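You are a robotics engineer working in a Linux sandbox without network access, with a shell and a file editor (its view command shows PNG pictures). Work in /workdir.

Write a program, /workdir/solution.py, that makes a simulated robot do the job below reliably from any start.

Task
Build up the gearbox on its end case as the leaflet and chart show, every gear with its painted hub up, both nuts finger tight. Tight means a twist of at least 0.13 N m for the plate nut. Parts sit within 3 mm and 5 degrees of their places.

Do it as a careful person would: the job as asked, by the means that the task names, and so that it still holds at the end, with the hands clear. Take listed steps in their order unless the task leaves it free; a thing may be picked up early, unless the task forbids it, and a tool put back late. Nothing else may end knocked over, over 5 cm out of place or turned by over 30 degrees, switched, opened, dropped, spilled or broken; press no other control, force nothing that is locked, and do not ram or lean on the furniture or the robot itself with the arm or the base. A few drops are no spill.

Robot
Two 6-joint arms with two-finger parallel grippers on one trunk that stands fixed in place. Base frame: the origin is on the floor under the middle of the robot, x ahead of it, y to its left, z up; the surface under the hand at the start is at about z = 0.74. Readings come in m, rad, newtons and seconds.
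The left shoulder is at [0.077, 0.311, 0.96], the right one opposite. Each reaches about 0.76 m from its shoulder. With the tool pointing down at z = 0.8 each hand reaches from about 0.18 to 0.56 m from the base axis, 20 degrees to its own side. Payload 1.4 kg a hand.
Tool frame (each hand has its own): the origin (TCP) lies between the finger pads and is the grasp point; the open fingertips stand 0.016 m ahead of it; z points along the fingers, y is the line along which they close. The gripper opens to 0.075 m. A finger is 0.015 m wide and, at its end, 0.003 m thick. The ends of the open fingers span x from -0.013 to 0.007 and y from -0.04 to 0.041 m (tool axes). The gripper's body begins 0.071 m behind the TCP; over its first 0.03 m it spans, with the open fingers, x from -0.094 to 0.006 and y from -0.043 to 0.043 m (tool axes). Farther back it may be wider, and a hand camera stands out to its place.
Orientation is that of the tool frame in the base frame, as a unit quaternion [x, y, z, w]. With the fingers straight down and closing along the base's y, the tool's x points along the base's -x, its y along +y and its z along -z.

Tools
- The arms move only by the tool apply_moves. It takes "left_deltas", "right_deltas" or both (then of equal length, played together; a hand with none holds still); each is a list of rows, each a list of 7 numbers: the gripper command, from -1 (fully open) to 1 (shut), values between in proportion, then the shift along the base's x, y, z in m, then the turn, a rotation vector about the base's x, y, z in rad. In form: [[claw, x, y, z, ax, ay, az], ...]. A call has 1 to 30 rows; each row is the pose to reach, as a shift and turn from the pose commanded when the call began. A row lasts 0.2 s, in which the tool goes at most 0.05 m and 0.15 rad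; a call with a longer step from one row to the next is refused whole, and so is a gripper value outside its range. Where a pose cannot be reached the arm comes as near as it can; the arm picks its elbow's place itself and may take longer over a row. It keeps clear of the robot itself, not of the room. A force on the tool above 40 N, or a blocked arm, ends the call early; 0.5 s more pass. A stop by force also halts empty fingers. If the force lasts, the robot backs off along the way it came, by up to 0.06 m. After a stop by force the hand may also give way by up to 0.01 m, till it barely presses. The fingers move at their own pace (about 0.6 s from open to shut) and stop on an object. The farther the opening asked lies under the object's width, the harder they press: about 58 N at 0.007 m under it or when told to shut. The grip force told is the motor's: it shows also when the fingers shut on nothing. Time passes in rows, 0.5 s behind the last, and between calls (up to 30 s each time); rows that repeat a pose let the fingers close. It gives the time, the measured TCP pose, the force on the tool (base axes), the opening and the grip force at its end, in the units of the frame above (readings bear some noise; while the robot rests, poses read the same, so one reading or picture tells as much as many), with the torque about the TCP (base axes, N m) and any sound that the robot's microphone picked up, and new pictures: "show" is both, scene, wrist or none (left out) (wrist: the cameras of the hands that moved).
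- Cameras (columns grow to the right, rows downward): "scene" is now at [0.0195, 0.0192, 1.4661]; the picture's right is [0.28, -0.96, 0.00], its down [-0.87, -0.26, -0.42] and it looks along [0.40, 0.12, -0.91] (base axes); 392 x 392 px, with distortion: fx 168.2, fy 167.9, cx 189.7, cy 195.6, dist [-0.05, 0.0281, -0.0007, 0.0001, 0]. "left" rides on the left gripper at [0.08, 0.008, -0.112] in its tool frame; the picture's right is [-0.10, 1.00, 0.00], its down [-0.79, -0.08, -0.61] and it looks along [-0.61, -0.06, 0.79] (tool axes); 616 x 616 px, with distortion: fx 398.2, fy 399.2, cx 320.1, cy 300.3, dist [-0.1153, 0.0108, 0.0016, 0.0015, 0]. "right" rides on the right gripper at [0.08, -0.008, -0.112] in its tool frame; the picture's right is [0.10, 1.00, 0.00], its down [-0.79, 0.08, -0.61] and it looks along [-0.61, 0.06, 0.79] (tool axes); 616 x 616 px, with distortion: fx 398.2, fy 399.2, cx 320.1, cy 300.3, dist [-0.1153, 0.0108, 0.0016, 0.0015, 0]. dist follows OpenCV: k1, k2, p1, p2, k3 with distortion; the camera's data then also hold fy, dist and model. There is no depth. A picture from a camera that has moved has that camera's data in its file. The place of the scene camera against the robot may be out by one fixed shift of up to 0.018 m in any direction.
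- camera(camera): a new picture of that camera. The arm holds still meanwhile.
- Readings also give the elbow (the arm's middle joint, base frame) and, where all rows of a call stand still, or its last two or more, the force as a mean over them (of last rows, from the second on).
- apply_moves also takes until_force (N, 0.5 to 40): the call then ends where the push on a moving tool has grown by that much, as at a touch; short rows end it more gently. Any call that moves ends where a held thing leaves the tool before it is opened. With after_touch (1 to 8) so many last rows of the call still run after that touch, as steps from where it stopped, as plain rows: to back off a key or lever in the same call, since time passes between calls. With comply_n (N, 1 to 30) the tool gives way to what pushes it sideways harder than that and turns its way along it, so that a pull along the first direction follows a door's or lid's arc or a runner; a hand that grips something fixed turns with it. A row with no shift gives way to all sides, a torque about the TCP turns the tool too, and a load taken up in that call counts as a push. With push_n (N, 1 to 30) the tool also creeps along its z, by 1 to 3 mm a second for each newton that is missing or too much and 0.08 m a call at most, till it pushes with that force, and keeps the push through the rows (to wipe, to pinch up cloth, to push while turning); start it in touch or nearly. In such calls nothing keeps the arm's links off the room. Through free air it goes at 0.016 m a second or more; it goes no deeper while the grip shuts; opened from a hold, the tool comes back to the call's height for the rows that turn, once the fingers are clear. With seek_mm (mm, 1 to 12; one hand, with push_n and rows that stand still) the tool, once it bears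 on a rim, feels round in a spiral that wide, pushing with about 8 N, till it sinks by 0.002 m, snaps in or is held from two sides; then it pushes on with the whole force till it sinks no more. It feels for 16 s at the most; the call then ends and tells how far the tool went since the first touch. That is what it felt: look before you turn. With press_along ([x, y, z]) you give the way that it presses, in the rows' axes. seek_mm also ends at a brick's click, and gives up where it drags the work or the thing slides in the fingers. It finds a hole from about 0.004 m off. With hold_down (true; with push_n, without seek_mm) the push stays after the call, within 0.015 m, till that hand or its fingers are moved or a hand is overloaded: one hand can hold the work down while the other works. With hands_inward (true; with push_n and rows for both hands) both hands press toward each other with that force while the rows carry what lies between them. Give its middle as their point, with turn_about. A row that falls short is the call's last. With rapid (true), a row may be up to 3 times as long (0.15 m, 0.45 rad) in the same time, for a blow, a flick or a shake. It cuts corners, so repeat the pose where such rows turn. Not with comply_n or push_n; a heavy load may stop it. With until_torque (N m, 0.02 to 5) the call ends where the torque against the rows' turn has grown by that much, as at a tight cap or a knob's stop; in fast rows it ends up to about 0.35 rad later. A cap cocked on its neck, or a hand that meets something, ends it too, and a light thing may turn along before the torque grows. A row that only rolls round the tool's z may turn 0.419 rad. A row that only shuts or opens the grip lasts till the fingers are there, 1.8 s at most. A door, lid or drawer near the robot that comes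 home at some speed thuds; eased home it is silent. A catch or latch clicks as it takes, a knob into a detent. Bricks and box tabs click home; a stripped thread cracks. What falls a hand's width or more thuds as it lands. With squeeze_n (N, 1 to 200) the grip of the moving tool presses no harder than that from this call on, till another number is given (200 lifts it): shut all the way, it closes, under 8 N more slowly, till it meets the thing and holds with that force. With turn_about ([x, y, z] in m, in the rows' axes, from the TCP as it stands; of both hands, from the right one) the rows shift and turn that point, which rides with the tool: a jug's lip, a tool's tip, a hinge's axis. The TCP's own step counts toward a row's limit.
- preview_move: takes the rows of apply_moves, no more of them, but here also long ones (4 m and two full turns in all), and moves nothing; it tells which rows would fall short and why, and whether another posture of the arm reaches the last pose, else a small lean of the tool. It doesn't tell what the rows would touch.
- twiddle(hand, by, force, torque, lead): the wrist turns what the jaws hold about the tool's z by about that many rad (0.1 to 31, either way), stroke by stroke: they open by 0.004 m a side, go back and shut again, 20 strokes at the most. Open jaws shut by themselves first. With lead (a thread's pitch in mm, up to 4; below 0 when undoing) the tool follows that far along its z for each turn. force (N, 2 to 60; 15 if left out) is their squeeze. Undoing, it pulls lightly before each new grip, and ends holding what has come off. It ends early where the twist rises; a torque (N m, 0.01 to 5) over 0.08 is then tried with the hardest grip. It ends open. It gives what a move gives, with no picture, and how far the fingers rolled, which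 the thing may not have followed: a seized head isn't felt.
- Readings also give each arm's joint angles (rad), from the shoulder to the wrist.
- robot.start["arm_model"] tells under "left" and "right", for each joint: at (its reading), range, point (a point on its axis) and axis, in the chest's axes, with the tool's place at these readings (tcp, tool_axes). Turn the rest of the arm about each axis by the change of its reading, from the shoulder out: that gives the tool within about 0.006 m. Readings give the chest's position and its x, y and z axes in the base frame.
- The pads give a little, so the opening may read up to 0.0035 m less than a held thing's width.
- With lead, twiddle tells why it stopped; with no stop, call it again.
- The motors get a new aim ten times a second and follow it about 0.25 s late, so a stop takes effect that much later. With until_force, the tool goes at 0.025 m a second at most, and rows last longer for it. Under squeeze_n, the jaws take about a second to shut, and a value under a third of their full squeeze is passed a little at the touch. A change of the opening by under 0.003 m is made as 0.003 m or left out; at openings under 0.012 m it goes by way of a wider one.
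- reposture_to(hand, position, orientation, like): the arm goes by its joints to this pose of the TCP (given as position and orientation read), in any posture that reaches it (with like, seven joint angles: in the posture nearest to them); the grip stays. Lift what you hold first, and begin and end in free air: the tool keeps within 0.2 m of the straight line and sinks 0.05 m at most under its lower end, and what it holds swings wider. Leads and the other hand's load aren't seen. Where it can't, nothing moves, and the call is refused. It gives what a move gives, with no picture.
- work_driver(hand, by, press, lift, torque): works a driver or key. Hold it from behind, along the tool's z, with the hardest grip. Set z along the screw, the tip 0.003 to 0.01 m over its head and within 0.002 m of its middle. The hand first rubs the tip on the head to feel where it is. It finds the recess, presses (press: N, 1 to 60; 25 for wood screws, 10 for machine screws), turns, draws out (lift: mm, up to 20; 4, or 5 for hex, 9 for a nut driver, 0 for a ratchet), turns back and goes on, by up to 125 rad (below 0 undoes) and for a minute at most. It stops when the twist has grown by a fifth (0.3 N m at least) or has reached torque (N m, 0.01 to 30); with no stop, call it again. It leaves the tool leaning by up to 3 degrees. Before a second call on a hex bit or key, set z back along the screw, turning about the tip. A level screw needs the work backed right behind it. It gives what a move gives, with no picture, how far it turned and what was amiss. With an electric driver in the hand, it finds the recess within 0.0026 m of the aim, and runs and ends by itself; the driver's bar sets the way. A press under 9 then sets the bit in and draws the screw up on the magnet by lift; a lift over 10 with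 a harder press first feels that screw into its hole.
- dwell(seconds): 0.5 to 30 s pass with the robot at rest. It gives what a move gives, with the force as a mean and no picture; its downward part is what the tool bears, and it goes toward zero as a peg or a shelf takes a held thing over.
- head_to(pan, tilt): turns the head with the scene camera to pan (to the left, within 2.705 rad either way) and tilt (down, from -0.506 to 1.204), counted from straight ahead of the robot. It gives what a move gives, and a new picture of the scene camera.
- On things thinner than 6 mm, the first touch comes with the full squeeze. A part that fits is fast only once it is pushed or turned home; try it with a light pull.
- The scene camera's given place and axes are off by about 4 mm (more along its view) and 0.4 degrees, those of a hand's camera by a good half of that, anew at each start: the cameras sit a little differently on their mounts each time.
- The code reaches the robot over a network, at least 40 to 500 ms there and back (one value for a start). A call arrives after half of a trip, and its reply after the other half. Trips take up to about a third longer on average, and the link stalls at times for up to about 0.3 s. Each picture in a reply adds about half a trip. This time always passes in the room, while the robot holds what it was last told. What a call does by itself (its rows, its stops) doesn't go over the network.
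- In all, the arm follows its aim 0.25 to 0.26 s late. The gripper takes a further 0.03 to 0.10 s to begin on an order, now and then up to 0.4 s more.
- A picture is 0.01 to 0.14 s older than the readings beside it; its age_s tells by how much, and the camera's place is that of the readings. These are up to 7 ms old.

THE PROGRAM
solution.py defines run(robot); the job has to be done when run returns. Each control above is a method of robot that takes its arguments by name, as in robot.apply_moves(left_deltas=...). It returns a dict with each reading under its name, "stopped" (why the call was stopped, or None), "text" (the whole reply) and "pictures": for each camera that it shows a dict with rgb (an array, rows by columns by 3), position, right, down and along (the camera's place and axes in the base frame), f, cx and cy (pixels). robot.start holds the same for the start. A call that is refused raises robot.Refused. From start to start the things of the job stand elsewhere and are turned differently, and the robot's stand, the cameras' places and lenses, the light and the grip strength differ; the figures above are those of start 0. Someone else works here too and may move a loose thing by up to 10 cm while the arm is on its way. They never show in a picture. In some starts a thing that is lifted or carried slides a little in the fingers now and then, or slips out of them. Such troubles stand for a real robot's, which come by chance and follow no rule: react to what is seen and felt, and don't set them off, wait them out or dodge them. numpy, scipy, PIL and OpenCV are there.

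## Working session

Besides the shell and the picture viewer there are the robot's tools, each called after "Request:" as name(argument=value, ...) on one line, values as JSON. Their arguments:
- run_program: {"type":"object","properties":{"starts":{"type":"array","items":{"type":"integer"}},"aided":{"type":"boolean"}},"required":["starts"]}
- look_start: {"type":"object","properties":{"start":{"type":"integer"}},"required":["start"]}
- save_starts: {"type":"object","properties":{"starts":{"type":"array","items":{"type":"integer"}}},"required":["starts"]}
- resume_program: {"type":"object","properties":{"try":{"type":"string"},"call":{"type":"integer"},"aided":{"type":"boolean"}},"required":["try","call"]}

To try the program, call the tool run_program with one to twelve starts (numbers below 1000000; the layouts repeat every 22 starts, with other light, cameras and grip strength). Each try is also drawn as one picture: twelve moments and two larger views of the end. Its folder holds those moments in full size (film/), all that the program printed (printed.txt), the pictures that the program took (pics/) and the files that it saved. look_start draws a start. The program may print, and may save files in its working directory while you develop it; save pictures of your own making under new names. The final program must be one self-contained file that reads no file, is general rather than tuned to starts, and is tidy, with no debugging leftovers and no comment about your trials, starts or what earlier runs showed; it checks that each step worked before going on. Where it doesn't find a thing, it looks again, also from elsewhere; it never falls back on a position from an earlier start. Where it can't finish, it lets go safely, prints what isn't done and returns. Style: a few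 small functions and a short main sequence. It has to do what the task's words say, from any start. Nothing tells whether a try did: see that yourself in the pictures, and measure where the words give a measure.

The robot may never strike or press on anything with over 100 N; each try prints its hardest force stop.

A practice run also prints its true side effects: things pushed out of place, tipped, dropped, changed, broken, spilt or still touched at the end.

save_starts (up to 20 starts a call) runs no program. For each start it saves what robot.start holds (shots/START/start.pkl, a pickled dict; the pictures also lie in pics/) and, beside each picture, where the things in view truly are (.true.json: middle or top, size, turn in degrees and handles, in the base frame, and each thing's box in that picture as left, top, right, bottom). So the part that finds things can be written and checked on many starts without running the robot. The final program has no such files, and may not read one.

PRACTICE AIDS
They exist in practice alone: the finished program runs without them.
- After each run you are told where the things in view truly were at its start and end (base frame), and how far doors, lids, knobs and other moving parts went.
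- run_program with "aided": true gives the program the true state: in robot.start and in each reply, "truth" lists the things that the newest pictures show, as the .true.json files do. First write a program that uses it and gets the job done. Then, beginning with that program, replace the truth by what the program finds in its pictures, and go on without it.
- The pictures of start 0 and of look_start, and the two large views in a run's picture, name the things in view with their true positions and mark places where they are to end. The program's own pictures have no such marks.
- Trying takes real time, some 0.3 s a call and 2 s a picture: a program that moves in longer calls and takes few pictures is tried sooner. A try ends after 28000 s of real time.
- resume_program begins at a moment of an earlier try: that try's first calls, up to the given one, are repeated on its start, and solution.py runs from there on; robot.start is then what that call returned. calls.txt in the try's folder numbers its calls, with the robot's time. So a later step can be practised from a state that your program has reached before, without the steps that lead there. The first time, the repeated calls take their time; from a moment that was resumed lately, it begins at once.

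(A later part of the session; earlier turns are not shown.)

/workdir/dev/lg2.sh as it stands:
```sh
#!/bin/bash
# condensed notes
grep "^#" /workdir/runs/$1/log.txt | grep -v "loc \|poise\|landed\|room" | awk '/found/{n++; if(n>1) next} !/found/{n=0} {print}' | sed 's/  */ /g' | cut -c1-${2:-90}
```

View /workdir/pics/m.png

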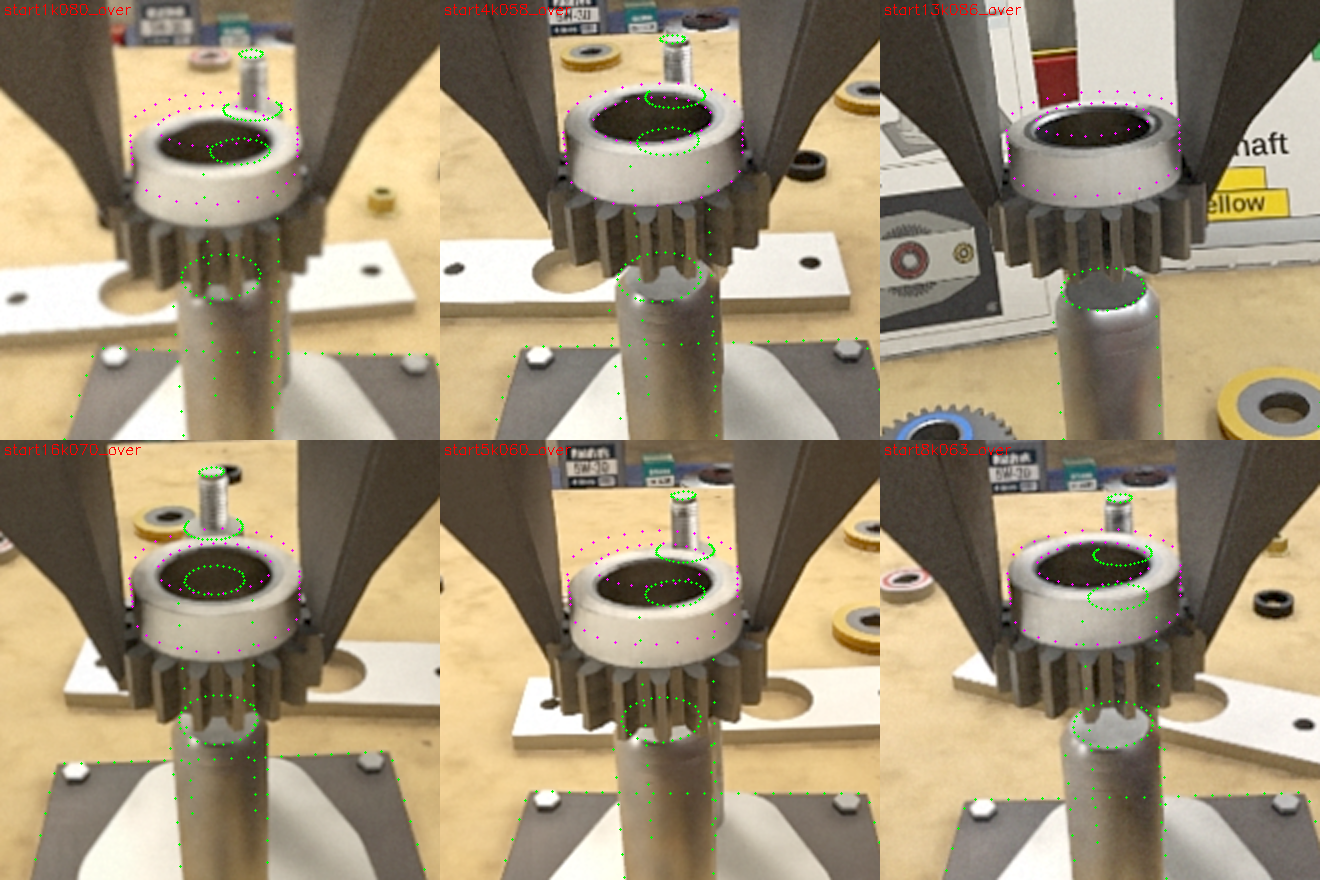

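Request:
run_program(starts=[68,69,70,71,72,73,74,75,76,77,78,79])

```text
start 68: the program ran to its end; ended at 1451 s after 486 calls; force stops 0; side effects: none; picture: runs/053_start68/film.png
truly, at the start (base frame, m): eighteen tooth gear middle [0.667, 0.381, 0.75], turned -109.0 degrees; forty tooth gear middle [0.604, 0.468, 0.75], turned -90.0 degrees; twenty-three tooth gear middle [0.479, 0.456, 0.75], turned 66.0 degrees; twenty-three tooth gear middle [0.365, 0.173, 0.75], turned -6.0 degrees; thirty-five tooth gear middle [0.394, 0.353, 0.75], turned 41.0 degrees; spacer sleeve middle [0.351, -0.268, 0.745], turned -160.0 degrees; spacer sleeve middle [0.472, -0.351, 0.745], turned 68.0 degrees; twenty-seven tooth gear middle [0.357, 0.456, 0.75], turned 75.0 degrees; thirty-one tooth gear middle [0.556, 0.362, 0.75], turned 88.0 degrees; spacer sleeve middle [0.341, -0.051, 0.745], turned 70.0 degrees; synchro hub middle [0.633, -0.268, 0.745], turned -98.0 degrees; thirty-one tooth gear middle [0.687, 0.209, 0.75], turned -39.0 degrees; twenty-seven tooth gear middle [0.578, 0.244, 0.75], turned 155.0 degrees; sealed bearing middle [0.409, -0.352, 0.746], turned 149.0 degrees; sealed bearing middle [0.45, -0.23, 0.746], turned 84.0 degrees; bearing plate middle [0.467, -0.133, 0.745], turned 11.0 degrees
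truly, at the end (base frame, m): eighteen tooth gear middle [0.5, 0.089, 0.78], turned -126.0 degrees; forty tooth gear middle [0.5, 0.031, 0.78], turned -101.0 degrees; twenty-three tooth gear middle [0.465, 0.109, 0.78], turned 29.0 degrees; synchro hub middle [0.5, 0.031, 0.795], turned -132.0 degrees; twenty-three tooth gear middle [0.5, 0.089, 0.81], turned 9.0 degrees; thirty-five tooth gear middle [0.5, 0.031, 0.81], turned 32.0 degrees; spacer sleeve middle [0.5, 0.089, 0.825], turned -136.0 degrees; twenty-seven tooth gear middle [0.5, 0.031, 0.87], turned 4.0 degrees; thirty-one tooth gear middle [0.5, 0.031, 0.84], turned 71.0 degrees; spacer sleeve middle [0.5, 0.089, 0.795], turned 112.0 degrees; synchro hub middle [0.5, 0.031, 0.855], turned -71.0 degrees; thirty-one tooth gear middle [0.5, 0.089, 0.87], turned -58.0 degrees; twenty-seven tooth gear middle [0.5, 0.089, 0.84], turned 135.0 degrees; sealed bearing middle [0.5, 0.089, 0.886], turned -163.0 degrees; sealed bearing middle [0.5, 0.031, 0.886], turned 98.0 degrees; bearing plate middle [0.481, 0.063, 0.897], turned 78.0 degrees
33 stopped in row 6 (left hand): the held thing left the tool; the commanded pose is now the 
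Trying again: the green gear slipped out
  ! 256 stopped in row 6 (left hand): the held thing left the tool; the commanded pose is now the 
Trying again: the blue gear slipped out
  ! 295 stopped in row 5 (right hand): the held thing left the tool; the commanded pose is now the
Trying again: the bearing slipped out
  ! 324 stopped in row 6 (left hand): the held thing left the tool; the commanded pose is now the 
Trying again: the plate slipped out
Trying again: the plate is not where it seemed to be
Trying again: the plate is not where it seemed to be
Trying again: the plate is not where it seemed to be
Trying again: the plate is not where it seemed to be
Trying again: the plate is not where it seemed to be
Trying again: the plate is not where it seemed to be
Trying again: the plate is not where it seemed to be
Trying again: the plate is not where it seemed to be
Trying again: the plate is not where it seemed to be
Trying again: the plate is not where it seemed to be
Trying again: the plate is not where it seemed to be
Trying again: the plate is not where it seemed to be
Trying again: the left arm has no free way
Trying again: the plate is not where it seemed to be
Trying again: the plate is not where it seemed to be
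Trying again: the plate is not where it seemed to be
Trying again: the plate is not where it seemed to be
  ! 419 ['the left forearm leant on something, up to 5 N']
  ! 420 ['the left forearm leant on something, up to 5 N']
  ! 421 ['the left forearm leant on something, up to 8 N']
  ! 422 ['the left forearm leant on something, up to 8 N']
  ! 423 ['the left forearm leant on something, up to 7 N']
  ! 424 ['the left forearm leant on something, up to 8 N']
  ! 425 ['the left forearm leant on something, up to 7 N']
  ! 426 ['the left forearm leant on something, up to 7 N']
  ! 427 ['the left forearm leant on something, up to 8 N']
Trying again: the plate was not gripped well
  ! 428 ['the left forearm leant on something, up to 8 N']
Trying again: the plate is not where it seemed to be
Trying again: the plate is not where it seemed to be
Trying again: the plate is not where it seemed to be
Trying again: the plate is not where it seemed to be
Trying again: the plate is not where it seemed to be
Trying again: the plate is not where it seemed to be
Trying again: the plate was not gripped well
STUCK the plate cannot be brought to its place
built 17 t 1451.3

start 69: the program ran to its end; ended at 1873 s after 735 calls; force stops 0; side effects: none; picture: runs/053_start69/film.png
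truly, at the start (base frame, m): eighteen tooth gear middle [0.677, 0.279, 0.75], turned -100.0 degrees; forty tooth gear middle [0.609, 0.517, 0.75], turned 58.0 degrees; twenty-three tooth gear middle [0.499, 0.561, 0.75], turned -61.0 degrees; spacer sleeve middle [0.496, -0.074, 0.745], turned 110.0 degrees; synchro hub middle [0.531, -0.258, 0.745], turned -105.0 degrees; twenty-three tooth gear middle [0.434, 0.281, 0.75], turned -118.0 degrees; thirty-five tooth gear middle [0.401, 0.377, 0.75], turned 33.0 degrees; spacer sleeve middle [0.356, -0.102, 0.745], turned 82.0 degrees; spacer sleeve middle [0.358, 0.043, 0.745], turned 150.0 degrees; twenty-seven tooth gear middle [0.384, 0.479, 0.75], turned 57.0 degrees; thirty-one tooth gear middle [0.558, 0.402, 0.75], turned 116.0 degrees; spacer sleeve middle [0.355, -0.383, 0.745], turned 8.0 degrees; synchro hub middle [0.529, -0.37, 0.745], turned -134.0 degrees; thirty-one tooth gear middle [0.692, 0.157, 0.75], turned -165.0 degrees; twenty-seven tooth gear middle [0.569, 0.303, 0.75], turned 174.0 degrees; sealed bearing middle [0.381, -0.226, 0.746], turned -178.0 degrees
truly, at the end (base frame, m): eighteen tooth gear middle [0.5, 0.139, 0.78], turned -122.0 degrees; forty tooth gear middle [0.5, 0.081, 0.78], turned 35.0 degrees; twenty-three tooth gear middle [0.5, 0.139, 0.81], turned -100.0 degrees; synchro hub middle [0.5, 0.081, 0.855], turned -71.0 degrees; twenty-three tooth gear middle [0.465, 0.159, 0.78], turned -124.0 degrees; thirty-five tooth gear middle [0.5, 0.081, 0.81], turned 22.0 degrees; spacer sleeve middle [0.5, 0.139, 0.795], turned 123.0 degrees; twenty-seven tooth gear middle [0.5, 0.081, 0.87], turned 1.0 degrees; thirty-one tooth gear middle [0.5, 0.081, 0.84], turned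 96.0 degrees; synchro hub middle [0.5, 0.081, 0.795], turned -107.0 degrees; thirty-one tooth gear middle [0.5, 0.139, 0.87], turned -170.0 degrees; twenty-seven tooth gear middle [0.5, 0.139, 0.84], turned 146.0 degrees; sealed bearing middle [0.5, 0.081, 0.886], turned -146.0 degrees; sealed bearing middle [0.5, 0.139, 0.886], turned 137.0 degrees; bearing plate middle [0.5, 0.109, 0.888], turned 90.0 degrees; plate nut middle [0.5, 0.018, 0.899], turned 165.0 degrees
Trying again: the brass hub cannot be brought to its place in this hold
  ! 170 stopped in row 7 (left hand): the held thing left the tool; the commanded pose is now the 
Trying again: the blue gear slipped out
  ! 180 stopped in row 6 (left hand): the held thing left the tool; the commanded pose is now the 
Trying again: the blue gear slipped out
Trying again: the brass hub cannot be brought to its place in this hold
  ! 380 stopped in row 9 (left hand): the held thing left the tool; the commanded pose is now the 
Trying again: the plate slipped out
built 20 t 1873.3

start 70: the program ran to its end; ended at 1745 s after 689 calls; force stops 0; side effects: none; picture: runs/053_start70/film.png
truly, at the start (base frame, m): eighteen tooth gear middle [0.67, 0.36, 0.75], turned 179.0 degrees; forty tooth gear middle [0.593, 0.623, 0.75], turned 120.0 degrees; twenty-three tooth gear middle [0.403, 0.645, 0.75], turned -18.0 degrees; spacer sleeve middle [0.306, 0.113, 0.745], turned 47.0 degrees; synchro hub middle [0.542, -0.314, 0.745], turned -178.0 degrees; twenty-three tooth gear middle [0.3, 0.371, 0.75], turned 53.0 degrees; thirty-five tooth gear middle [0.334, 0.507, 0.75], turned 138.0 degrees; spacer sleeve middle [0.517, -0.2, 0.745], turned -11.0 degrees; twenty-seven tooth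 gear middle [0.324, 0.642, 0.75], turned 81.0 degrees; thirty-one tooth gear middle [0.451, 0.489, 0.75], turned 84.0 degrees; spacer sleeve middle [0.378, -0.09, 0.745], turned -139.0 degrees; synchro hub middle [0.314, -0.201, 0.745], turned -173.0 degrees; thirty-one tooth gear middle [0.594, 0.247, 0.75], turned 168.0 degrees; twenty-seven tooth gear middle [0.501, 0.388, 0.75], turned -104.0 degrees; sealed bearing middle [0.342, -0.28, 0.746], turned -89.0 degrees; sealed bearing middle [0.443, -0.094, 0.746], turned -126.0 degrees
truly, at the end (base frame, m): eighteen tooth gear middle [0.45, 0.239, 0.78], turned 167.0 degrees; forty tooth gear middle [0.45, 0.181, 0.78], turned 106.0 degrees; twenty-three tooth gear middle [0.415, 0.259, 0.78], turned -63.0 degrees; synchro hub middle [0.45, 0.181, 0.795], turned -147.0 degrees; twenty-three tooth gear middle [0.45, 0.239, 0.81], turned 41.0 degrees; thirty-five tooth gear middle [0.45, 0.181, 0.81], turned 102.0 degrees; twenty-seven tooth gear middle [0.45, 0.239, 0.84], turned -4.0 degrees; thirty-one tooth gear middle [0.45, 0.181, 0.84], turned 48.0 degrees; synchro hub middle [0.45, 0.181, 0.855], turned -155.0 degrees; thirty-one tooth gear middle [0.45, 0.239, 0.87], turned -158.0 degrees; twenty-seven tooth gear middle [0.45, 0.181, 0.87], turned -134.0 degrees; sealed bearing middle [0.45, 0.239, 0.886], turned -30.0 degrees; sealed bearing middle [0.45, 0.181, 0.886], turned -95.0 degrees; bearing plate middle [0.45, 0.21, 0.888], turned 90.0 degrees; plate nut middle [0.45, 0.302, 0.899], turned -161.0 degrees; plate nut middle [0.45, 0.118, 0.899], turned -127.0 degrees
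  ! 108 stopped in row 6 (left hand): the held thing left the tool; the commanded pose is now the 
Trying again: the orange gear slipped out
Trying again: the yellow gear was not gripped well
  ! 223 stopped in row 5 (left hand): the held thing left the tool; the commanded pose is now the 
Trying again: the brass hub slipped out
built 20 t 1744.8

start 71: the program ran to its end; ended at 1668 s after 676 calls; force stops 0; side effects: none; picture: runs/053_start71/film.png
truly, at the start (base frame, m): eighteen tooth gear middle [0.666, 0.542, 0.75], turned 30.0 degrees; forty tooth gear middle [0.592, 0.655, 0.75], turned -43.0 degrees; twenty-three tooth gear middle [0.472, 0.578, 0.75], turned -64.0 degrees; spacer sleeve middle [0.371, 0.046, 0.745], turned -57.0 degrees; synchro hub middle [0.389, -0.131, 0.745], turned -151.0 degrees; twenty-three tooth gear middle [0.412, 0.355, 0.75], turned 179.0 degrees; thirty-five tooth gear middle [0.411, 0.46, 0.75], turned -72.0 degrees; spacer sleeve middle [0.414, -0.368, 0.745], turned 43.0 degrees; spacer sleeve middle [0.709, -0.2, 0.745], turned -138.0 degrees; twenty-seven tooth gear middle [0.381, 0.562, 0.75], turned -51.0 degrees; thirty-one tooth gear middle [0.6, 0.446, 0.75], turned 69.0 degrees; spacer sleeve middle [0.705, -0.311, 0.745], turned 179.0 degrees; synchro hub middle [0.358, -0.293, 0.745], turned -141.0 degrees; thirty-one tooth gear middle [0.673, 0.335, 0.75], turned -18.0 degrees; twenty-seven tooth gear middle [0.544, 0.362, 0.75], turned 179.0 degrees; sealed bearing middle [0.588, -0.151, 0.746], turned -78.0 degrees
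truly, at the end (base frame, m): eighteen tooth gear middle [0.5, 0.189, 0.78], turned -79.0 degrees; forty tooth gear middle [0.5, 0.131, 0.78], turned -77.0 degrees; twenty-three tooth gear middle [0.464, 0.21, 0.78], turned -104.0 degrees; synchro hub middle [0.5, 0.131, 0.795], turned -165.0 degrees; twenty-three tooth gear middle [0.5, 0.189, 0.81], turned 155.0 degrees; thirty-five tooth gear middle [0.5, 0.131, 0.81], turned -97.0 degrees; twenty-seven tooth gear middle [0.5, 0.189, 0.84], turned -122.0 degrees; thirty-one tooth gear middle [0.5, 0.131, 0.84], turned 48.0 degrees; synchro hub middle [0.5, 0.131, 0.855], turned -86.0 degrees; thirty-one tooth gear middle [0.5, 0.189, 0.87], turned -36.0 degrees; twenty-seven tooth gear middle [0.5, 0.131, 0.87], turned 150.0 degrees; sealed bearing middle [0.5, 0.189, 0.886], turned -32.0 degrees; sealed bearing middle [0.5, 0.131, 0.886], turned -123.0 degrees; bearing plate middle [0.5, 0.16, 0.888], turned -90.0 degrees; plate nut middle [0.5, 0.068, 0.899], turned -129.0 degrees; plate nut middle [0.5, 0.252, 0.899], turned 74.0 degrees
built 20 t 1667.6

start 72: the program ran to its end; ended at 1640 s after 584 calls; force stops 1, the hardest at 47 N; side effects: none; picture: runs/053_start72/film.png
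truly, at the start (base frame, m): eighteen tooth gear middle [0.442, 0.552, 0.75], turned 156.0 degrees; forty tooth gear middle [0.282, 0.72, 0.75], turned -113.0 degrees; twenty-three tooth gear middle [0.356, 0.512, 0.75], turned 105.0 degrees; spacer sleeve middle [0.55, 0.099, 0.745], turned 18.0 degrees; synchro hub middle [0.567, -0.283, 0.745], turned -80.0 degrees; twenty-three tooth gear middle [0.272, 0.348, 0.75], turned 20.0 degrees; thirty-five tooth gear middle [0.255, 0.498, 0.75], turned -69.0 degrees; spacer sleeve middle [0.303, -0.096, 0.745], turned 84.0 degrees; spacer sleeve middle [0.259, -0.168, 0.745], turned 173.0 degrees; thirty-one tooth gear middle [0.53, 0.396, 0.75], turned 64.0 degrees; synchro hub middle [0.492, -0.094, 0.745], turned 109.0 degrees; thirty-one tooth gear middle [0.56, 0.174, 0.75], turned 21.0 degrees; twenty-seven tooth gear middle [0.421, 0.43, 0.75], turned 133.0 degrees; sealed bearing middle [0.481, -0.174, 0.746], turned -3.0 degrees; sealed bearing middle [0.572, -0.193, 0.746], turned -7.0 degrees; bearing plate middle [0.335, 0.038, 0.745], turned 171.0 degrees
truly, at the end (base frame, m): eighteen tooth gear middle [0.4, 0.239, 0.78], turned 100.0 degrees; forty tooth gear middle [0.4, 0.181, 0.78], turned -177.0 degrees; twenty-three tooth gear middle [0.365, 0.259, 0.78], turned 56.0 degrees; synchro hub middle [0.4, 0.181, 0.855], turned -48.0 degrees; twenty-three tooth gear middle [0.4, 0.239, 0.81], turned -47.0 degrees; thirty-five tooth gear middle [0.4, 0.181, 0.81], turned -133.0 degrees; twenty-seven tooth gear middle [0.4, 0.239, 0.84], turned 26.0 degrees; thirty-one tooth gear middle [0.4, 0.181, 0.84], turned 50.0 degrees; synchro hub middle [0.4, 0.181, 0.795], turned 79.0 degrees; thirty-one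 tooth gear middle [0.4, 0.239, 0.87], turned 41.0 degrees; twenty-seven tooth gear middle [0.4, 0.181, 0.87], turned 95.0 degrees; sealed bearing middle [0.4, 0.239, 0.886], turned 20.0 degrees; sealed bearing middle [0.4, 0.181, 0.886], turned 36.0 degrees; bearing plate middle [0.4, 0.21, 0.888], turned -90.0 degrees; plate nut middle [0.4, 0.118, 0.899], turned 109.0 degrees; plate nut middle [0.4, 0.302, 0.899], turned 80.0 degrees
  ! 1 stopped (left hand): the force on the tool passed its limit at 47 N (the readings are from
  ! 7 ["left hand out of reach, approached as far as the arm can: row 1 (row 1: the arm can't ta
Trying again: the yellow gear was not gripped well
Trying again: the brass hub cannot be brought to its place in this hold
built 20 t 1639.3

start 73: the program ran to its end; ended at 1566 s after 632 calls; force stops 0; side effects: none; picture: runs/053_start73/film.png
truly, at the start (base frame, m): eighteen tooth gear middle [0.625, 0.402, 0.75], turned 149.0 degrees; forty tooth gear middle [0.633, 0.612, 0.75], turned 158.0 degrees; twenty-three tooth gear middle [0.512, 0.587, 0.75], turned -38.0 degrees; spacer sleeve middle [0.378, 0.188, 0.745], turned -80.0 degrees; synchro hub middle [0.547, -0.319, 0.745], turned -75.0 degrees; twenty-three tooth gear middle [0.447, 0.35, 0.75], turned -11.0 degrees; thirty-five tooth gear middle [0.417, 0.458, 0.75], turned 11.0 degrees; spacer sleeve middle [0.373, 0.053, 0.745], turned 117.0 degrees; spacer sleeve middle [0.354, -0.218, 0.745], turned -139.0 degrees; twenty-seven tooth gear middle [0.366, 0.575, 0.75], turned 92.0 degrees; thirty-one tooth gear middle [0.544, 0.448, 0.75], turned 100.0 degrees; spacer sleeve middle [0.396, -0.125, 0.745], turned -115.0 degrees; synchro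 hub middle [0.711, 0.093, 0.745], turned 132.0 degrees; thirty-one tooth gear middle [0.653, 0.292, 0.75], turned 120.0 degrees; twenty-seven tooth gear middle [0.543, 0.341, 0.75], turned 164.0 degrees; sealed bearing middle [0.33, -0.144, 0.746], turned 98.0 degrees
truly, at the end (base frame, m): eighteen tooth gear middle [0.5, 0.189, 0.78], turned 132.0 degrees; forty tooth gear middle [0.5, 0.131, 0.78], turned 139.0 degrees; twenty-three tooth gear middle [0.5, 0.189, 0.81], turned -77.0 degrees; synchro hub middle [0.5, 0.131, 0.795], turned -78.0 degrees; twenty-three tooth gear middle [0.465, 0.209, 0.78], turned -23.0 degrees; thirty-five tooth gear middle [0.5, 0.131, 0.81], turned -13.0 degrees; twenty-seven tooth gear middle [0.5, 0.189, 0.84], turned 13.0 degrees; thirty-one tooth gear middle [0.5, 0.131, 0.84], turned 76.0 degrees; synchro hub middle [0.5, 0.131, 0.855], turned 114.0 degrees; thirty-one tooth gear middle [0.5, 0.189, 0.87], turned 114.0 degrees; twenty-seven tooth gear middle [0.5, 0.131, 0.87], turned 138.0 degrees; sealed bearing middle [0.5, 0.189, 0.886], turned 120.0 degrees; sealed bearing middle [0.5, 0.131, 0.886], turned -108.0 degrees; bearing plate middle [0.5, 0.159, 0.888], turned -90.0 degrees; plate nut middle [0.5, 0.068, 0.899], turned 111.0 degrees; plate nut middle [0.5, 0.252, 0.899], turned 130.0 degrees
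built 20 t 1565.6

start 74: the program ran to its end; ended at 1601 s after 659 calls; force stops 0; side effects: none; picture: runs/053_start74/film.png
truly, at the start (base frame, m): eighteen tooth gear middle [0.582, 0.22, 0.75], turned 62.0 degrees; forty tooth gear middle [0.644, 0.413, 0.75], turned -104.0 degrees; twenty-three tooth gear middle [0.524, 0.423, 0.75], turned -44.0 degrees; spacer sleeve middle [0.449, -0.456, 0.745], turned -121.0 degrees; synchro hub middle [0.569, -0.42, 0.745], turned -167.0 degrees; twenty-three tooth gear middle [0.355, 0.176, 0.75], turned 33.0 degrees; thirty-five tooth gear middle [0.397, 0.303, 0.75], turned 107.0 degrees; spacer sleeve middle [0.405, -0.315, 0.745], turned -75.0 degrees; spacer sleeve middle [0.717, -0.224, 0.745], turned 3.0 degrees; twenty-seven tooth gear middle [0.421, 0.426, 0.75], turned 104.0 degrees; thirty-one tooth gear middle [0.583, 0.311, 0.75], turned -4.0 degrees; spacer sleeve middle [0.482, -0.321, 0.745], turned -50.0 degrees; synchro hub middle [0.368, -0.011, 0.745], turned -100.0 degrees; thirty-one tooth gear middle [0.653, -0.072, 0.75], turned -87.0 degrees; twenty-seven tooth gear middle [0.507, 0.215, 0.75], turned 23.0 degrees; sealed bearing middle [0.344, -0.251, 0.746], turned 25.0 degrees
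truly, at the end (base frame, m): eighteen tooth gear middle [0.5, 0.039, 0.78], turned -11.0 degrees; forty tooth gear middle [0.5, -0.019, 0.78], turned -124.0 degrees; twenty-three tooth gear middle [0.464, 0.059, 0.78], turned -79.0 degrees; synchro hub middle [0.5, -0.019, 0.795], turned -84.0 degrees; twenty-three tooth gear middle [0.5, 0.039, 0.81], turned 37.0 degrees; thirty-five tooth gear middle [0.5, -0.019, 0.81], turned 107.0 degrees; twenty-seven tooth gear middle [0.5, -0.019, 0.87], turned 47.0 degrees; thirty-one tooth gear middle [0.5, -0.019, 0.84], turned -13.0 degrees; spacer sleeve middle [0.5, 0.039, 0.795], turned -40.0 degrees; synchro hub middle [0.5, -0.019, 0.855], turned -96.0 degrees; thirty-one tooth gear middle [0.5, 0.039, 0.87], turned -69.0 degrees; twenty-seven tooth gear middle [0.5, 0.039, 0.84], turned 3.0 degrees; sealed bearing middle [0.5, -0.019, 0.886], turned 48.0 degrees; sealed bearing middle [0.5, 0.039, 0.886], turned 45.0 degrees; bearing plate middle [0.5, 0.01, 0.888], turned -90.0 degrees; plate nut middle [0.5, -0.082, 0.899], turned -58.0 degrees
  ! 642 stopped in row 2 (left hand): the held thing left the tool; the commanded pose is now the 
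built 20 t 1601.4

start 75: the program ran to its end; ended at 1785 s after 653 calls; force stops 0; side effects: none; picture: runs/053_start75/film.png
truly, at the start (base frame, m): eighteen tooth gear middle [0.688, 0.424, 0.75], turned -87.0 degrees; forty tooth gear middle [0.62, 0.515, 0.75], turned 107.0 degrees; twenty-three tooth gear middle [0.488, 0.517, 0.75], turned 113.0 degrees; spacer sleeve middle [0.502, -0.068, 0.745], turned -82.0 degrees; synchro hub middle [0.651, -0.283, 0.745], turned 39.0 degrees; twenty-three tooth gear middle [0.378, 0.297, 0.75], turned 25.0 degrees; thirty-five tooth gear middle [0.415, 0.394, 0.75], turned 166.0 degrees; spacer sleeve middle [0.569, -0.231, 0.745], turned -140.0 degrees; spacer sleeve middle [0.347, -0.185, 0.745], turned -106.0 degrees; twenty-seven tooth gear middle [0.412, 0.55, 0.75], turned 89.0 degrees; thirty-one tooth gear middle [0.635, 0.342, 0.75], turned 73.0 degrees; spacer sleeve middle [0.4, -0.423, 0.745], turned 67.0 degrees; synchro hub middle [0.463, -0.307, 0.745], turned 111.0 degrees; thirty-one tooth gear middle [0.647, 0.18, 0.75], turned -163.0 degrees; twenty-seven tooth gear middle [0.54, 0.341, 0.75], turned 172.0 degrees; sealed bearing middle [0.367, 0.082, 0.746], turned 42.0 degrees
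truly, at the end (base frame, m): eighteen tooth gear middle [0.5, 0.139, 0.78], turned -118.0 degrees; forty tooth gear middle [0.5, 0.081, 0.78], turned 83.0 degrees; twenty-three tooth gear middle [0.464, 0.159, 0.78], turned 81.0 degrees; synchro hub middle [0.5, 0.081, 0.795], turned 101.0 degrees; twenty-three tooth gear middle [0.5, 0.139, 0.81], turned 20.0 degrees; thirty-five tooth gear middle [0.5, 0.081, 0.81], turned 153.0 degrees; spacer sleeve middle [0.5, 0.139, 0.825], turned -75.0 degrees; twenty-seven tooth gear middle [0.5, 0.081, 0.87], turned 26.0 degrees; thirty-one tooth gear middle [0.5, 0.08, 0.84], turned 63.0 degrees; synchro hub middle [0.5, 0.081, 0.855], turned 149.0 degrees; thirty-one tooth gear middle [0.5, 0.139, 0.87], turned -157.0 degrees; twenty-seven tooth gear middle [0.5, 0.139, 0.84], turned 138.0 degrees; sealed bearing middle [0.5, 0.081, 0.886], turned 51.0 degrees; sealed bearing middle [0.5, 0.139, 0.886], turned 96.0 degrees; bearing plate middle [0.5, 0.11, 0.888], turned -90.0 degrees; plate nut middle [0.5, 0.018, 0.899], turned 53.0 degrees
Trying again: the white gear is not where it seemed to be
Trying again: the brass hub cannot be brought to its place in this hold
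built 20 t 1784.8

start 76: the program ran to its end; ended at 1617 s after 673 calls; force stops 0; side effects: none; picture: runs/053_start76/film.png
truly, at the start (base frame, m): eighteen tooth gear middle [0.607, 0.442, 0.75], turned 35.0 degrees; forty tooth gear middle [0.559, 0.589, 0.75], turned 62.0 degrees; twenty-three tooth gear middle [0.384, 0.624, 0.75], turned 105.0 degrees; spacer sleeve middle [0.484, -0.079, 0.745], turned 91.0 degrees; synchro hub middle [0.531, -0.292, 0.745], turned -113.0 degrees; twenty-three tooth gear middle [0.417, 0.401, 0.75], turned 0.0 degrees; thirty-five tooth gear middle [0.31, 0.502, 0.75], turned 29.0 degrees; spacer sleeve middle [0.344, -0.159, 0.745], turned 153.0 degrees; spacer sleeve middle [0.587, -0.194, 0.745], turned -15.0 degrees; twenty-seven tooth gear middle [0.31, 0.613, 0.75], turned 6.0 degrees; thirty-one tooth gear middle [0.423, 0.529, 0.75], turned -100.0 degrees; synchro hub middle [0.519, 0.062, 0.745], turned 66.0 degrees; thirty-one tooth gear middle [0.568, 0.356, 0.75], turned 164.0 degrees; twenty-seven tooth gear middle [0.273, 0.292, 0.75], turned 165.0 degrees; sealed bearing middle [0.529, -0.196, 0.746], turned -84.0 degrees; sealed bearing middle [0.262, -0.291, 0.746], turned 131.0 degrees
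truly, at the end (base frame, m): eighteen tooth gear middle [0.4, 0.239, 0.78], turned 29.0 degrees; forty tooth gear middle [0.4, 0.181, 0.78], turned 43.0 degrees; twenty-three tooth gear middle [0.365, 0.259, 0.78], turned 45.0 degrees; synchro hub middle [0.4, 0.181, 0.855], turned -110.0 degrees; twenty-three tooth gear middle [0.4, 0.239, 0.81], turned -14.0 degrees; thirty-five tooth gear middle [0.4, 0.18, 0.81], turned -8.0 degrees; twenty-seven tooth gear middle [0.4, 0.239, 0.84], turned -77.0 degrees; thirty-one tooth gear middle [0.4, 0.181, 0.84], turned -135.0 degrees; thirty-one tooth gear middle [0.4, 0.239, 0.87], turned 140.0 degrees; twenty-seven tooth gear middle [0.4, 0.181, 0.87], turned -159.0 degrees; sealed bearing middle [0.4, 0.181, 0.886], turned -5.0 degrees; sealed bearing middle [0.4, 0.239, 0.886], turned -75.0 degrees; bearing plate middle [0.4, 0.21, 0.888], turned 90.0 degrees; plate nut middle [0.4, 0.302, 0.899], turned 79.0 degrees; plate nut middle [0.4, 0.118, 0.899], turned -126.0 degrees
Trying again: the yellow gear is not where it seemed to be
  ! 70 stopped in row 10 (left hand): the held thing left the tool; the commanded pose is now the
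Trying again: the brass hub slipped out
Trying again: the brass hub cannot be brought to its place in this hold
Trying again: the bearing cannot be brought to its place in this hold
  ! 314 stopped in row 7 (left hand): the held thing left the tool; the commanded pose is now the 
Trying again: the bearing slipped out
  ! 669 ["left hand out of reach, approached as far as the arm can: row 1 (row 1: the arm can't ta
built 20 t 1616.9

start 77: the program ran to its end; ended at 1591 s after 674 calls; force stops 0; side effects: none; picture: runs/053_start77/film.png
truly, at the start (base frame, m): eighteen tooth gear middle [0.688, 0.265, 0.75], turned -57.0 degrees; forty tooth gear middle [0.587, 0.542, 0.75], turned 110.0 degrees; twenty-three tooth gear middle [0.542, 0.388, 0.75], turned 175.0 degrees; spacer sleeve middle [0.717, -0.272, 0.745], turned -143.0 degrees; synchro hub middle [0.467, -0.399, 0.745], turned -83.0 degrees; twenty-three tooth gear middle [0.377, 0.277, 0.75], turned -166.0 degrees; thirty-five tooth gear middle [0.447, 0.371, 0.75], turned 94.0 degrees; spacer sleeve middle [0.356, -0.265, 0.745], turned -33.0 degrees; spacer sleeve middle [0.554, -0.418, 0.745], turned -81.0 degrees; twenty-seven tooth gear middle [0.44, 0.495, 0.75], turned 68.0 degrees; thirty-one tooth gear middle [0.596, 0.258, 0.75], turned -103.0 degrees; spacer sleeve middle [0.718, -0.21, 0.745], turned 89.0 degrees; synchro hub middle [0.38, 0.099, 0.745], turned 170.0 degrees; thirty-one tooth gear middle [0.668, 0.087, 0.75], turned -52.0 degrees; twenty-seven tooth gear middle [0.484, 0.276, 0.75], turned 166.0 degrees; sealed bearing middle [0.626, -0.139, 0.746], turned -108.0 degrees
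truly, at the end (base frame, m): eighteen tooth gear middle [0.5, 0.089, 0.78], turned -54.0 degrees; forty tooth gear middle [0.5, 0.031, 0.78], turned 78.0 degrees; twenty-three tooth gear middle [0.465, 0.109, 0.78], turned 155.0 degrees; spacer sleeve middle [0.5, 0.089, 0.825], turned -78.0 degrees; synchro hub middle [0.5, 0.031, 0.855], turned -18.0 degrees; twenty-three tooth gear middle [0.5, 0.089, 0.81], turned -171.0 degrees; thirty-five tooth gear middle [0.5, 0.031, 0.81], turned 79.0 degrees; spacer sleeve middle [0.5, 0.089, 0.795], turned 18.0 degrees; twenty-seven tooth gear middle [0.5, 0.089, 0.84], turned 16.0 degrees; thirty-one tooth gear middle [0.5, 0.031, 0.84], turned -107.0 degrees; synchro hub middle [0.5, 0.031, 0.795], turned 148.0 degrees; thirty-one tooth gear middle [0.5, 0.089, 0.87], turned -43.0 degrees; twenty-seven tooth gear middle [0.5, 0.031, 0.87], turned 137.0 degrees; sealed bearing middle [0.5, 0.089, 0.886], turned -83.0 degrees; sealed bearing middle [0.5, 0.031, 0.886], turned -179.0 degrees; bearing plate middle [0.5, 0.059, 0.888], turned 90.0 degrees
  ! 105 stopped in row 9 (left hand): the held thing left the tool; the commanded pose is now the 
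Trying again: the orange gear slipped out
built 20 t 1590.7

start 78: the program ran to its end; ended at 1139 s after 422 calls; force stops 0; side effects: none; picture: runs/053_start78/film.png
truly, at the start (base frame, m): eighteen tooth gear middle [0.677, 0.44, 0.75], turned 159.0 degrees; forty tooth gear middle [0.6, 0.575, 0.75], turned -150.0 degrees; twenty-three tooth gear middle [0.498, 0.594, 0.75], turned -15.0 degrees; spacer sleeve middle [0.34, 0.027, 0.745], turned -87.0 degrees; synchro hub middle [0.397, -0.037, 0.745], turned 171.0 degrees; twenty-three tooth gear middle [0.39, 0.318, 0.75], turned -128.0 degrees; thirty-five tooth gear middle [0.386, 0.425, 0.75], turned 40.0 degrees; spacer sleeve middle [0.489, -0.348, 0.745], turned -17.0 degrees; twenty-seven tooth gear middle [0.415, 0.596, 0.75], turned 105.0 degrees; thirty-one tooth gear middle [0.513, 0.457, 0.75], turned 102.0 degrees; spacer sleeve middle [0.356, -0.313, 0.745], turned 142.0 degrees; synchro hub middle [0.599, -0.182, 0.745], turned -156.0 degrees; thirty-one tooth gear middle [0.658, 0.302, 0.75], turned 116.0 degrees; twenty-seven tooth gear middle [0.509, 0.367, 0.75], turned -171.0 degrees; sealed bearing middle [0.526, -0.036, 0.746], turned -170.0 degrees; sealed bearing middle [0.446, -0.226, 0.746], turned -158.0 degrees
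truly, at the end (base frame, m): forty tooth gear middle [0.5, 0.131, 0.78], turned -169.0 degrees; twenty-three tooth gear middle [0.465, 0.21, 0.78], turned -56.0 degrees; synchro hub middle [0.5, 0.131, 0.795], turned 140.0 degrees; twenty-three tooth gear middle [0.5, 0.189, 0.81], turned -146.0 degrees; thirty-five tooth gear middle [0.5, 0.13, 0.81], turned 14.0 degrees; twenty-seven tooth gear middle [0.5, 0.131, 0.87], turned 42.0 degrees; thirty-one tooth gear middle [0.5, 0.131, 0.84], turned 71.0 degrees; synchro hub middle [0.5, 0.131, 0.855], turned -121.0 degrees; thirty-one tooth gear middle [0.5, 0.189, 0.87], turned 94.0 degrees; twenty-seven tooth gear middle [0.5, 0.189, 0.84], turned 150.0 degrees; sealed bearing middle [0.5, 0.131, 0.886], turned -155.0 degrees; sealed bearing middle [0.5, 0.189, 0.886], turned -111.0 degrees; bearing plate middle [0.615, 0.008, 0.745], turned 93.0 degrees; plate nut middle [0.712, -0.065, 0.747], turned -140.0 degrees; plate nut middle [0.413, -0.155, 0.747], turned -44.0 degrees
  ! 71 stopped in row 6 (left hand): the held thing left the tool; the commanded pose is now the 
Trying again: the brass hub slipped out
  ! 101 stopped in row 6 (left hand): the held thing left the tool; the commanded pose is now the 
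Trying again: the sleeve slipped out
  ! 132 stopped in row 6 (left hand): the held thing left the tool; the commanded pose is now the 
Trying again: the orange gear slipped out
  ! 228 stopped in row 9 (left hand): the held thing left the tool; the commanded pose is now the 
Trying again: the blue gear slipped out
STUCK the plate cannot be brought to its place
built 17 t 1139.4

start 79: the program ran to its end; ended at 1557 s after 646 calls; force stops 0; side effects: none; picture: runs/053_start79/film.png
truly, at the start (base frame, m): eighteen tooth gear middle [0.597, 0.535, 0.75], turned -107.0 degrees; forty tooth gear middle [0.666, 0.66, 0.75], turned -90.0 degrees; twenty-three tooth gear middle [0.466, 0.604, 0.75], turned 62.0 degrees; spacer sleeve middle [0.388, -0.125, 0.745], turned 126.0 degrees; synchro hub middle [0.628, 0.141, 0.745], turned -100.0 degrees; twenty-three tooth gear middle [0.351, 0.324, 0.75], turned 3.0 degrees; thirty-five tooth gear middle [0.386, 0.498, 0.75], turned -79.0 degrees; spacer sleeve middle [0.386, -0.181, 0.745], turned -59.0 degrees; spacer sleeve middle [0.553, -0.184, 0.745], turned 146.0 degrees; twenty-seven tooth gear middle [0.364, 0.615, 0.75], turned 64.0 degrees; thirty-one tooth gear middle [0.509, 0.511, 0.75], turned 85.0 degrees; spacer sleeve middle [0.587, -0.241, 0.745], turned -65.0 degrees; synchro hub middle [0.509, -0.084, 0.745], turned -81.0 degrees; thirty-one tooth gear middle [0.637, 0.287, 0.75], turned -107.0 degrees; twenty-seven tooth gear middle [0.541, 0.424, 0.75], turned 168.0 degrees; sealed bearing middle [0.446, -0.208, 0.746], turned 175.0 degrees
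truly, at the end (base frame, m): eighteen tooth gear middle [0.5, 0.239, 0.78], turned -148.0 degrees; forty tooth gear middle [0.5, 0.181, 0.78], turned -113.0 degrees; twenty-three tooth gear middle [0.464, 0.259, 0.78], turned 28.0 degrees; synchro hub middle [0.5, 0.181, 0.855], turned -121.0 degrees; twenty-three tooth gear middle [0.5, 0.239, 0.81], turned -11.0 degrees; thirty-five tooth gear middle [0.5, 0.181, 0.81], turned -109.0 degrees; twenty-seven tooth gear middle [0.5, 0.239, 0.84], turned -12.0 degrees; thirty-one tooth gear middle [0.5, 0.181, 0.84], turned 53.0 degrees; synchro hub middle [0.5, 0.181, 0.795], turned -101.0 degrees; thirty-one tooth gear middle [0.5, 0.239, 0.87], turned -92.0 degrees; twenty-seven tooth gear middle [0.5, 0.181, 0.87], turned 139.0 degrees; sealed bearing middle [0.5, 0.239, 0.886], turned -144.0 degrees; sealed bearing middle [0.5, 0.181, 0.886], turned -10.0 degrees; bearing plate middle [0.5, 0.211, 0.888], turned -90.0 degrees; plate nut middle [0.5, 0.118, 0.899], turned 175.0 degrees; plate nut middle [0.5, 0.302, 0.899], turned 81.0 degrees
built 20 t 1557.0
```

```bash
cd /workdir; dev/lg2.sh 053_start78 110 | tail -22; echo ------; grep -n "" runs/053_start68/log.txt | sed -n '/> plate/,+40p' | grep -v "loc \|found" | head -40 | cut -c1-170; echo -----; head -12 runs/053_start72/log.txt | cut -c1-700
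```

```text
# see 0.77 plate [-12.1 -0. -3.7 -1.2 15.1 3.3]
# > plate left True cost 2.3 [35. 5.2] [608. 20.9]
# see 0.82 plate [ 10.7 0.8 3.4 1.5 -11.7 -1.5]
# > plate left False cost 0.7 [44. 5.1] [618.7 21.7]
# see 0.78 plate [-12.2 0.4 -4.5 1.1 18.5 1. ]
# > plate left True cost 2.1 [35. 5.2] [606.5 22.1]
# see 0.85 plate [ 11.6 -0.5 3.7 -3.9 -19.8 1.5]
# > plate left False cost 0.7 [44. 5.2] [618.1 21.6]
# see 0.79 plate [-9.8 -0.1 -2. 1.1 12.9 -1.7]
# > plate left True cost 2.2 [35. 5.1] [608.3 21.5]
# see 0.83 plate [ 9.9 0.7 3. 1.6 -12.7 0.8]
# > plate left False cost 0.7 [44. 5.2] [618.1 22.2]
# see 0.77 plate [-10. -0.4 -5.3 -0.7 13.9 -1.1]
# > plate left True cost 2.2 [35. 5.1] [608.2 21.8]
# see 0.85 plate [ 11.8 0.1 5.6 1.5 -14.9 0.9]
# > plate left False cost 0.7 [44. 5.2] [620. 21.9]
# see 0.76 plate [-11.3 -1. -3.8 -3.3 12.3 0.2]
# > plate left True cost 2.3 [35. 5.2] [608.6 20.9]
# see 0.85 plate [ 13.4 -1.1 4.6 -0.4 -17.8 -4.7]
# > plate left False cost 0.8 [44. 4.9] [622.1 19.8]
# see 0.81 plate [-13.4 1.3 -4.8 1. 17.4 4.3]
# STUCK the plate cannot be brought to its place
------
666:#   > plate left True cost 2.2 [ 30. -81.] [ 451.3 -142.6]
667:#   room 20
668:313 819.6 apply_moves {'right_deltas': 18, 'show': 'none'} None []
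669:314 820.6 apply_moves {'left_deltas': 2, 'show': 'none'} None []
670:315 821.5 reposture_to {'hand': 'left', 'position': [0.2542741860851453, 0.5316293631039015, 1.0018537211169278], 'like': [-0.7766390251472601, 0.1787227390478047, 0.
671:#   room 20
672:316 827.8 apply_moves {'left_deltas': 28, 'show': 'wrist'} None []
674:#    see 0.87 plate [ 0.6 -0.2 -0.7 -7.9 -1.4 18.8]
675:317 831.0 apply_moves {'left_deltas': 5, 'show': 'none'} None []
676:318 833.4 apply_moves {'left_deltas': 9, 'show': 'none'} None []
677:#    poise [-0.1 -0.1 13.1] [ 2.5  1.7  3.3 -0.4 -3.2  2.9]
678:319 835.3 apply_moves {'left_deltas': 6, 'show': 'none'} None []
679:#    landed [ 0.3 -0.4  0.6 -2.5  1.5  1.6]
680:320 836.7 apply_moves {'left_deltas': 3, 'show': 'none', 'squeeze_n': 200} None []
681:#    down [-0.7 -1.1  0.9 -3.1  4.   0.2] width 13.7 [-2.3, 2.8, 2.8]
682:#   room 19
683:321 842.9 apply_moves {'left_deltas': 26, 'show': 'none'} None []
684:322 845.4 apply_moves {'left_deltas': 9, 'show': 'wrist'} None []
685:#    held 0.80 [ 2.2 -0.1  3.9 -3.  -0.8 -2.5]
686:#    case 0.60 [ 0.1  0.2 -0.6 -0.2  0.6  0.4]
687:323 848.0 apply_moves {'left_deltas': 9, 'show': 'none'} None []
688:#    poise [-0.9  0.1  7.5] [ 2.9  1.3  0.5 -0.3 -3.   0.9]
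689:324 850.3 apply_moves {'left_deltas': 6, 'show': 'none'} stopped in row 6 (left hand): the held thing left the tool; the commanded pose is now the measured one ['stop
690:#    at [-0.9 -3.6 -4.1 -5.6  8.5 -2.7]
691:325 856.8 apply_moves {'left_deltas': 29, 'show': 'none'} None []
692:#    on [  2.8  -1.5  -6.8  -9.9 -16.7   2.9] [2.6, -2.1, 0.3]
693:# Trying again: the plate slipped out
694:326 858.0 apply_moves {'left_deltas': 3, 'show': 'none'} None []
695:327 858.9 reposture_to {'hand': 'left', 'position': [0.5011974562218284, 0.0563085667461867, 0.9678811827220312], 'like': [0.5539406489230324, 0.6138927481566927, 0.0
696:#   room 20
697:328 863.6 apply_moves {'left_deltas': 20, 'show': 'none'} None []
698:329 864.6 apply_moves {'right_deltas': 2, 'show': 'none'} None []
699:330 865.5 reposture_to {'hand': 'right', 'position': [0.2771421695417242, -0.3330235106915697, 1.0046549493325672], 'like': [-0.14833997976375893, -0.1613510759873053
700:#   room 20
701:331 869.2 apply_moves {'right_deltas': 15, 'show': 'wrist'} None []
703:#   room 20
704:332 873.1 apply_moves {'right_deltas': 15, 'show': 'none'} None []
705:333 874.1 apply_moves {'left_deltas': 2, 'show': 'none'} None []
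706:334 875.0 reposture_to {'hand': 'left', 'position': [0.2543156474470299, 0.529674460590149, 1.0034955850887721], 'like': [-0.7697067532762473, 0.17377599685731085, 0.
711:#   > plate left True cost 1.4 [ 25. 267.] [376.3 154.2]
-----
1 1.5 reposture_to {'hand': 'left', 'position': [0.25068519241910003, 0.5204436761159865, 1.0014293813148032], 'like': [-0.7808662282522284, 0.1601948263871137, 0.0, 1.5583193068480936, 1.376801371427188, 1.5363312142751644, -0.6929256719829533], 'orientation': [-0.04353952368591184, 0.9986352677948293, 0.0027875906481403647, 0.028707858365474615]} stopped (left hand): the force on the tool passed its limit at 47 N (the readings are from after the stop); the commanded pose is now the measured one ['stopped (left hand): the force on the tool passed its limit at 47 N (the readings are from after the stop); the commanded pose is now the measured one']
2 3.0 reposture_to {'hand': 'right', 'position': [0.2508129272244522, -0.3399753992962767, 1.0012269616477183], 'like': [-0.1757588769023109, -0.17828704033032028, 0.0, 1.8944597956623324, 1.3678652305266374, 1.5606449758797847, -0.1755229255659681], 'orientation': [-2.811831746253823e-05, 0.9995730954960558, -3.227564133564185e-05, 0.029216860339129496]} None []
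3 5.1 apply_moves {'left_deltas': 6, 'show': 'wrist'} None []
4 7.8 apply_moves {'left_deltas': 8, 'show': 'wrist'} None []
5 11.8 apply_moves {'left_deltas': 15, 'show': 'wrist'} None []
6 14.6 apply_moves {'left_deltas': 8, 'show': 'wrist'} None []
7 16.1 apply_moves {'left_deltas': 7, 'show': 'wrist'} None ["left hand out of reach, approached as far as the arm can: row 1 (row 1: the arm can't take that pose from this posture; short by 0.016 m and 0.035 rad)"]
8 19.8 apply_moves {'left_deltas': 13, 'show': 'wrist'} None []
9 23.6 apply_moves {'left_deltas': 13, 'show': 'wrist'} None []
10 26.9 apply_moves {'left_deltas': 11, 'show': 'wrist'} None []
11 29.2 apply_moves {'right_deltas': 6, 'show': 'wrist'} None []
12 32.1 apply_moves {'right_deltas': 9, 'show': 'wrist'} None []
```

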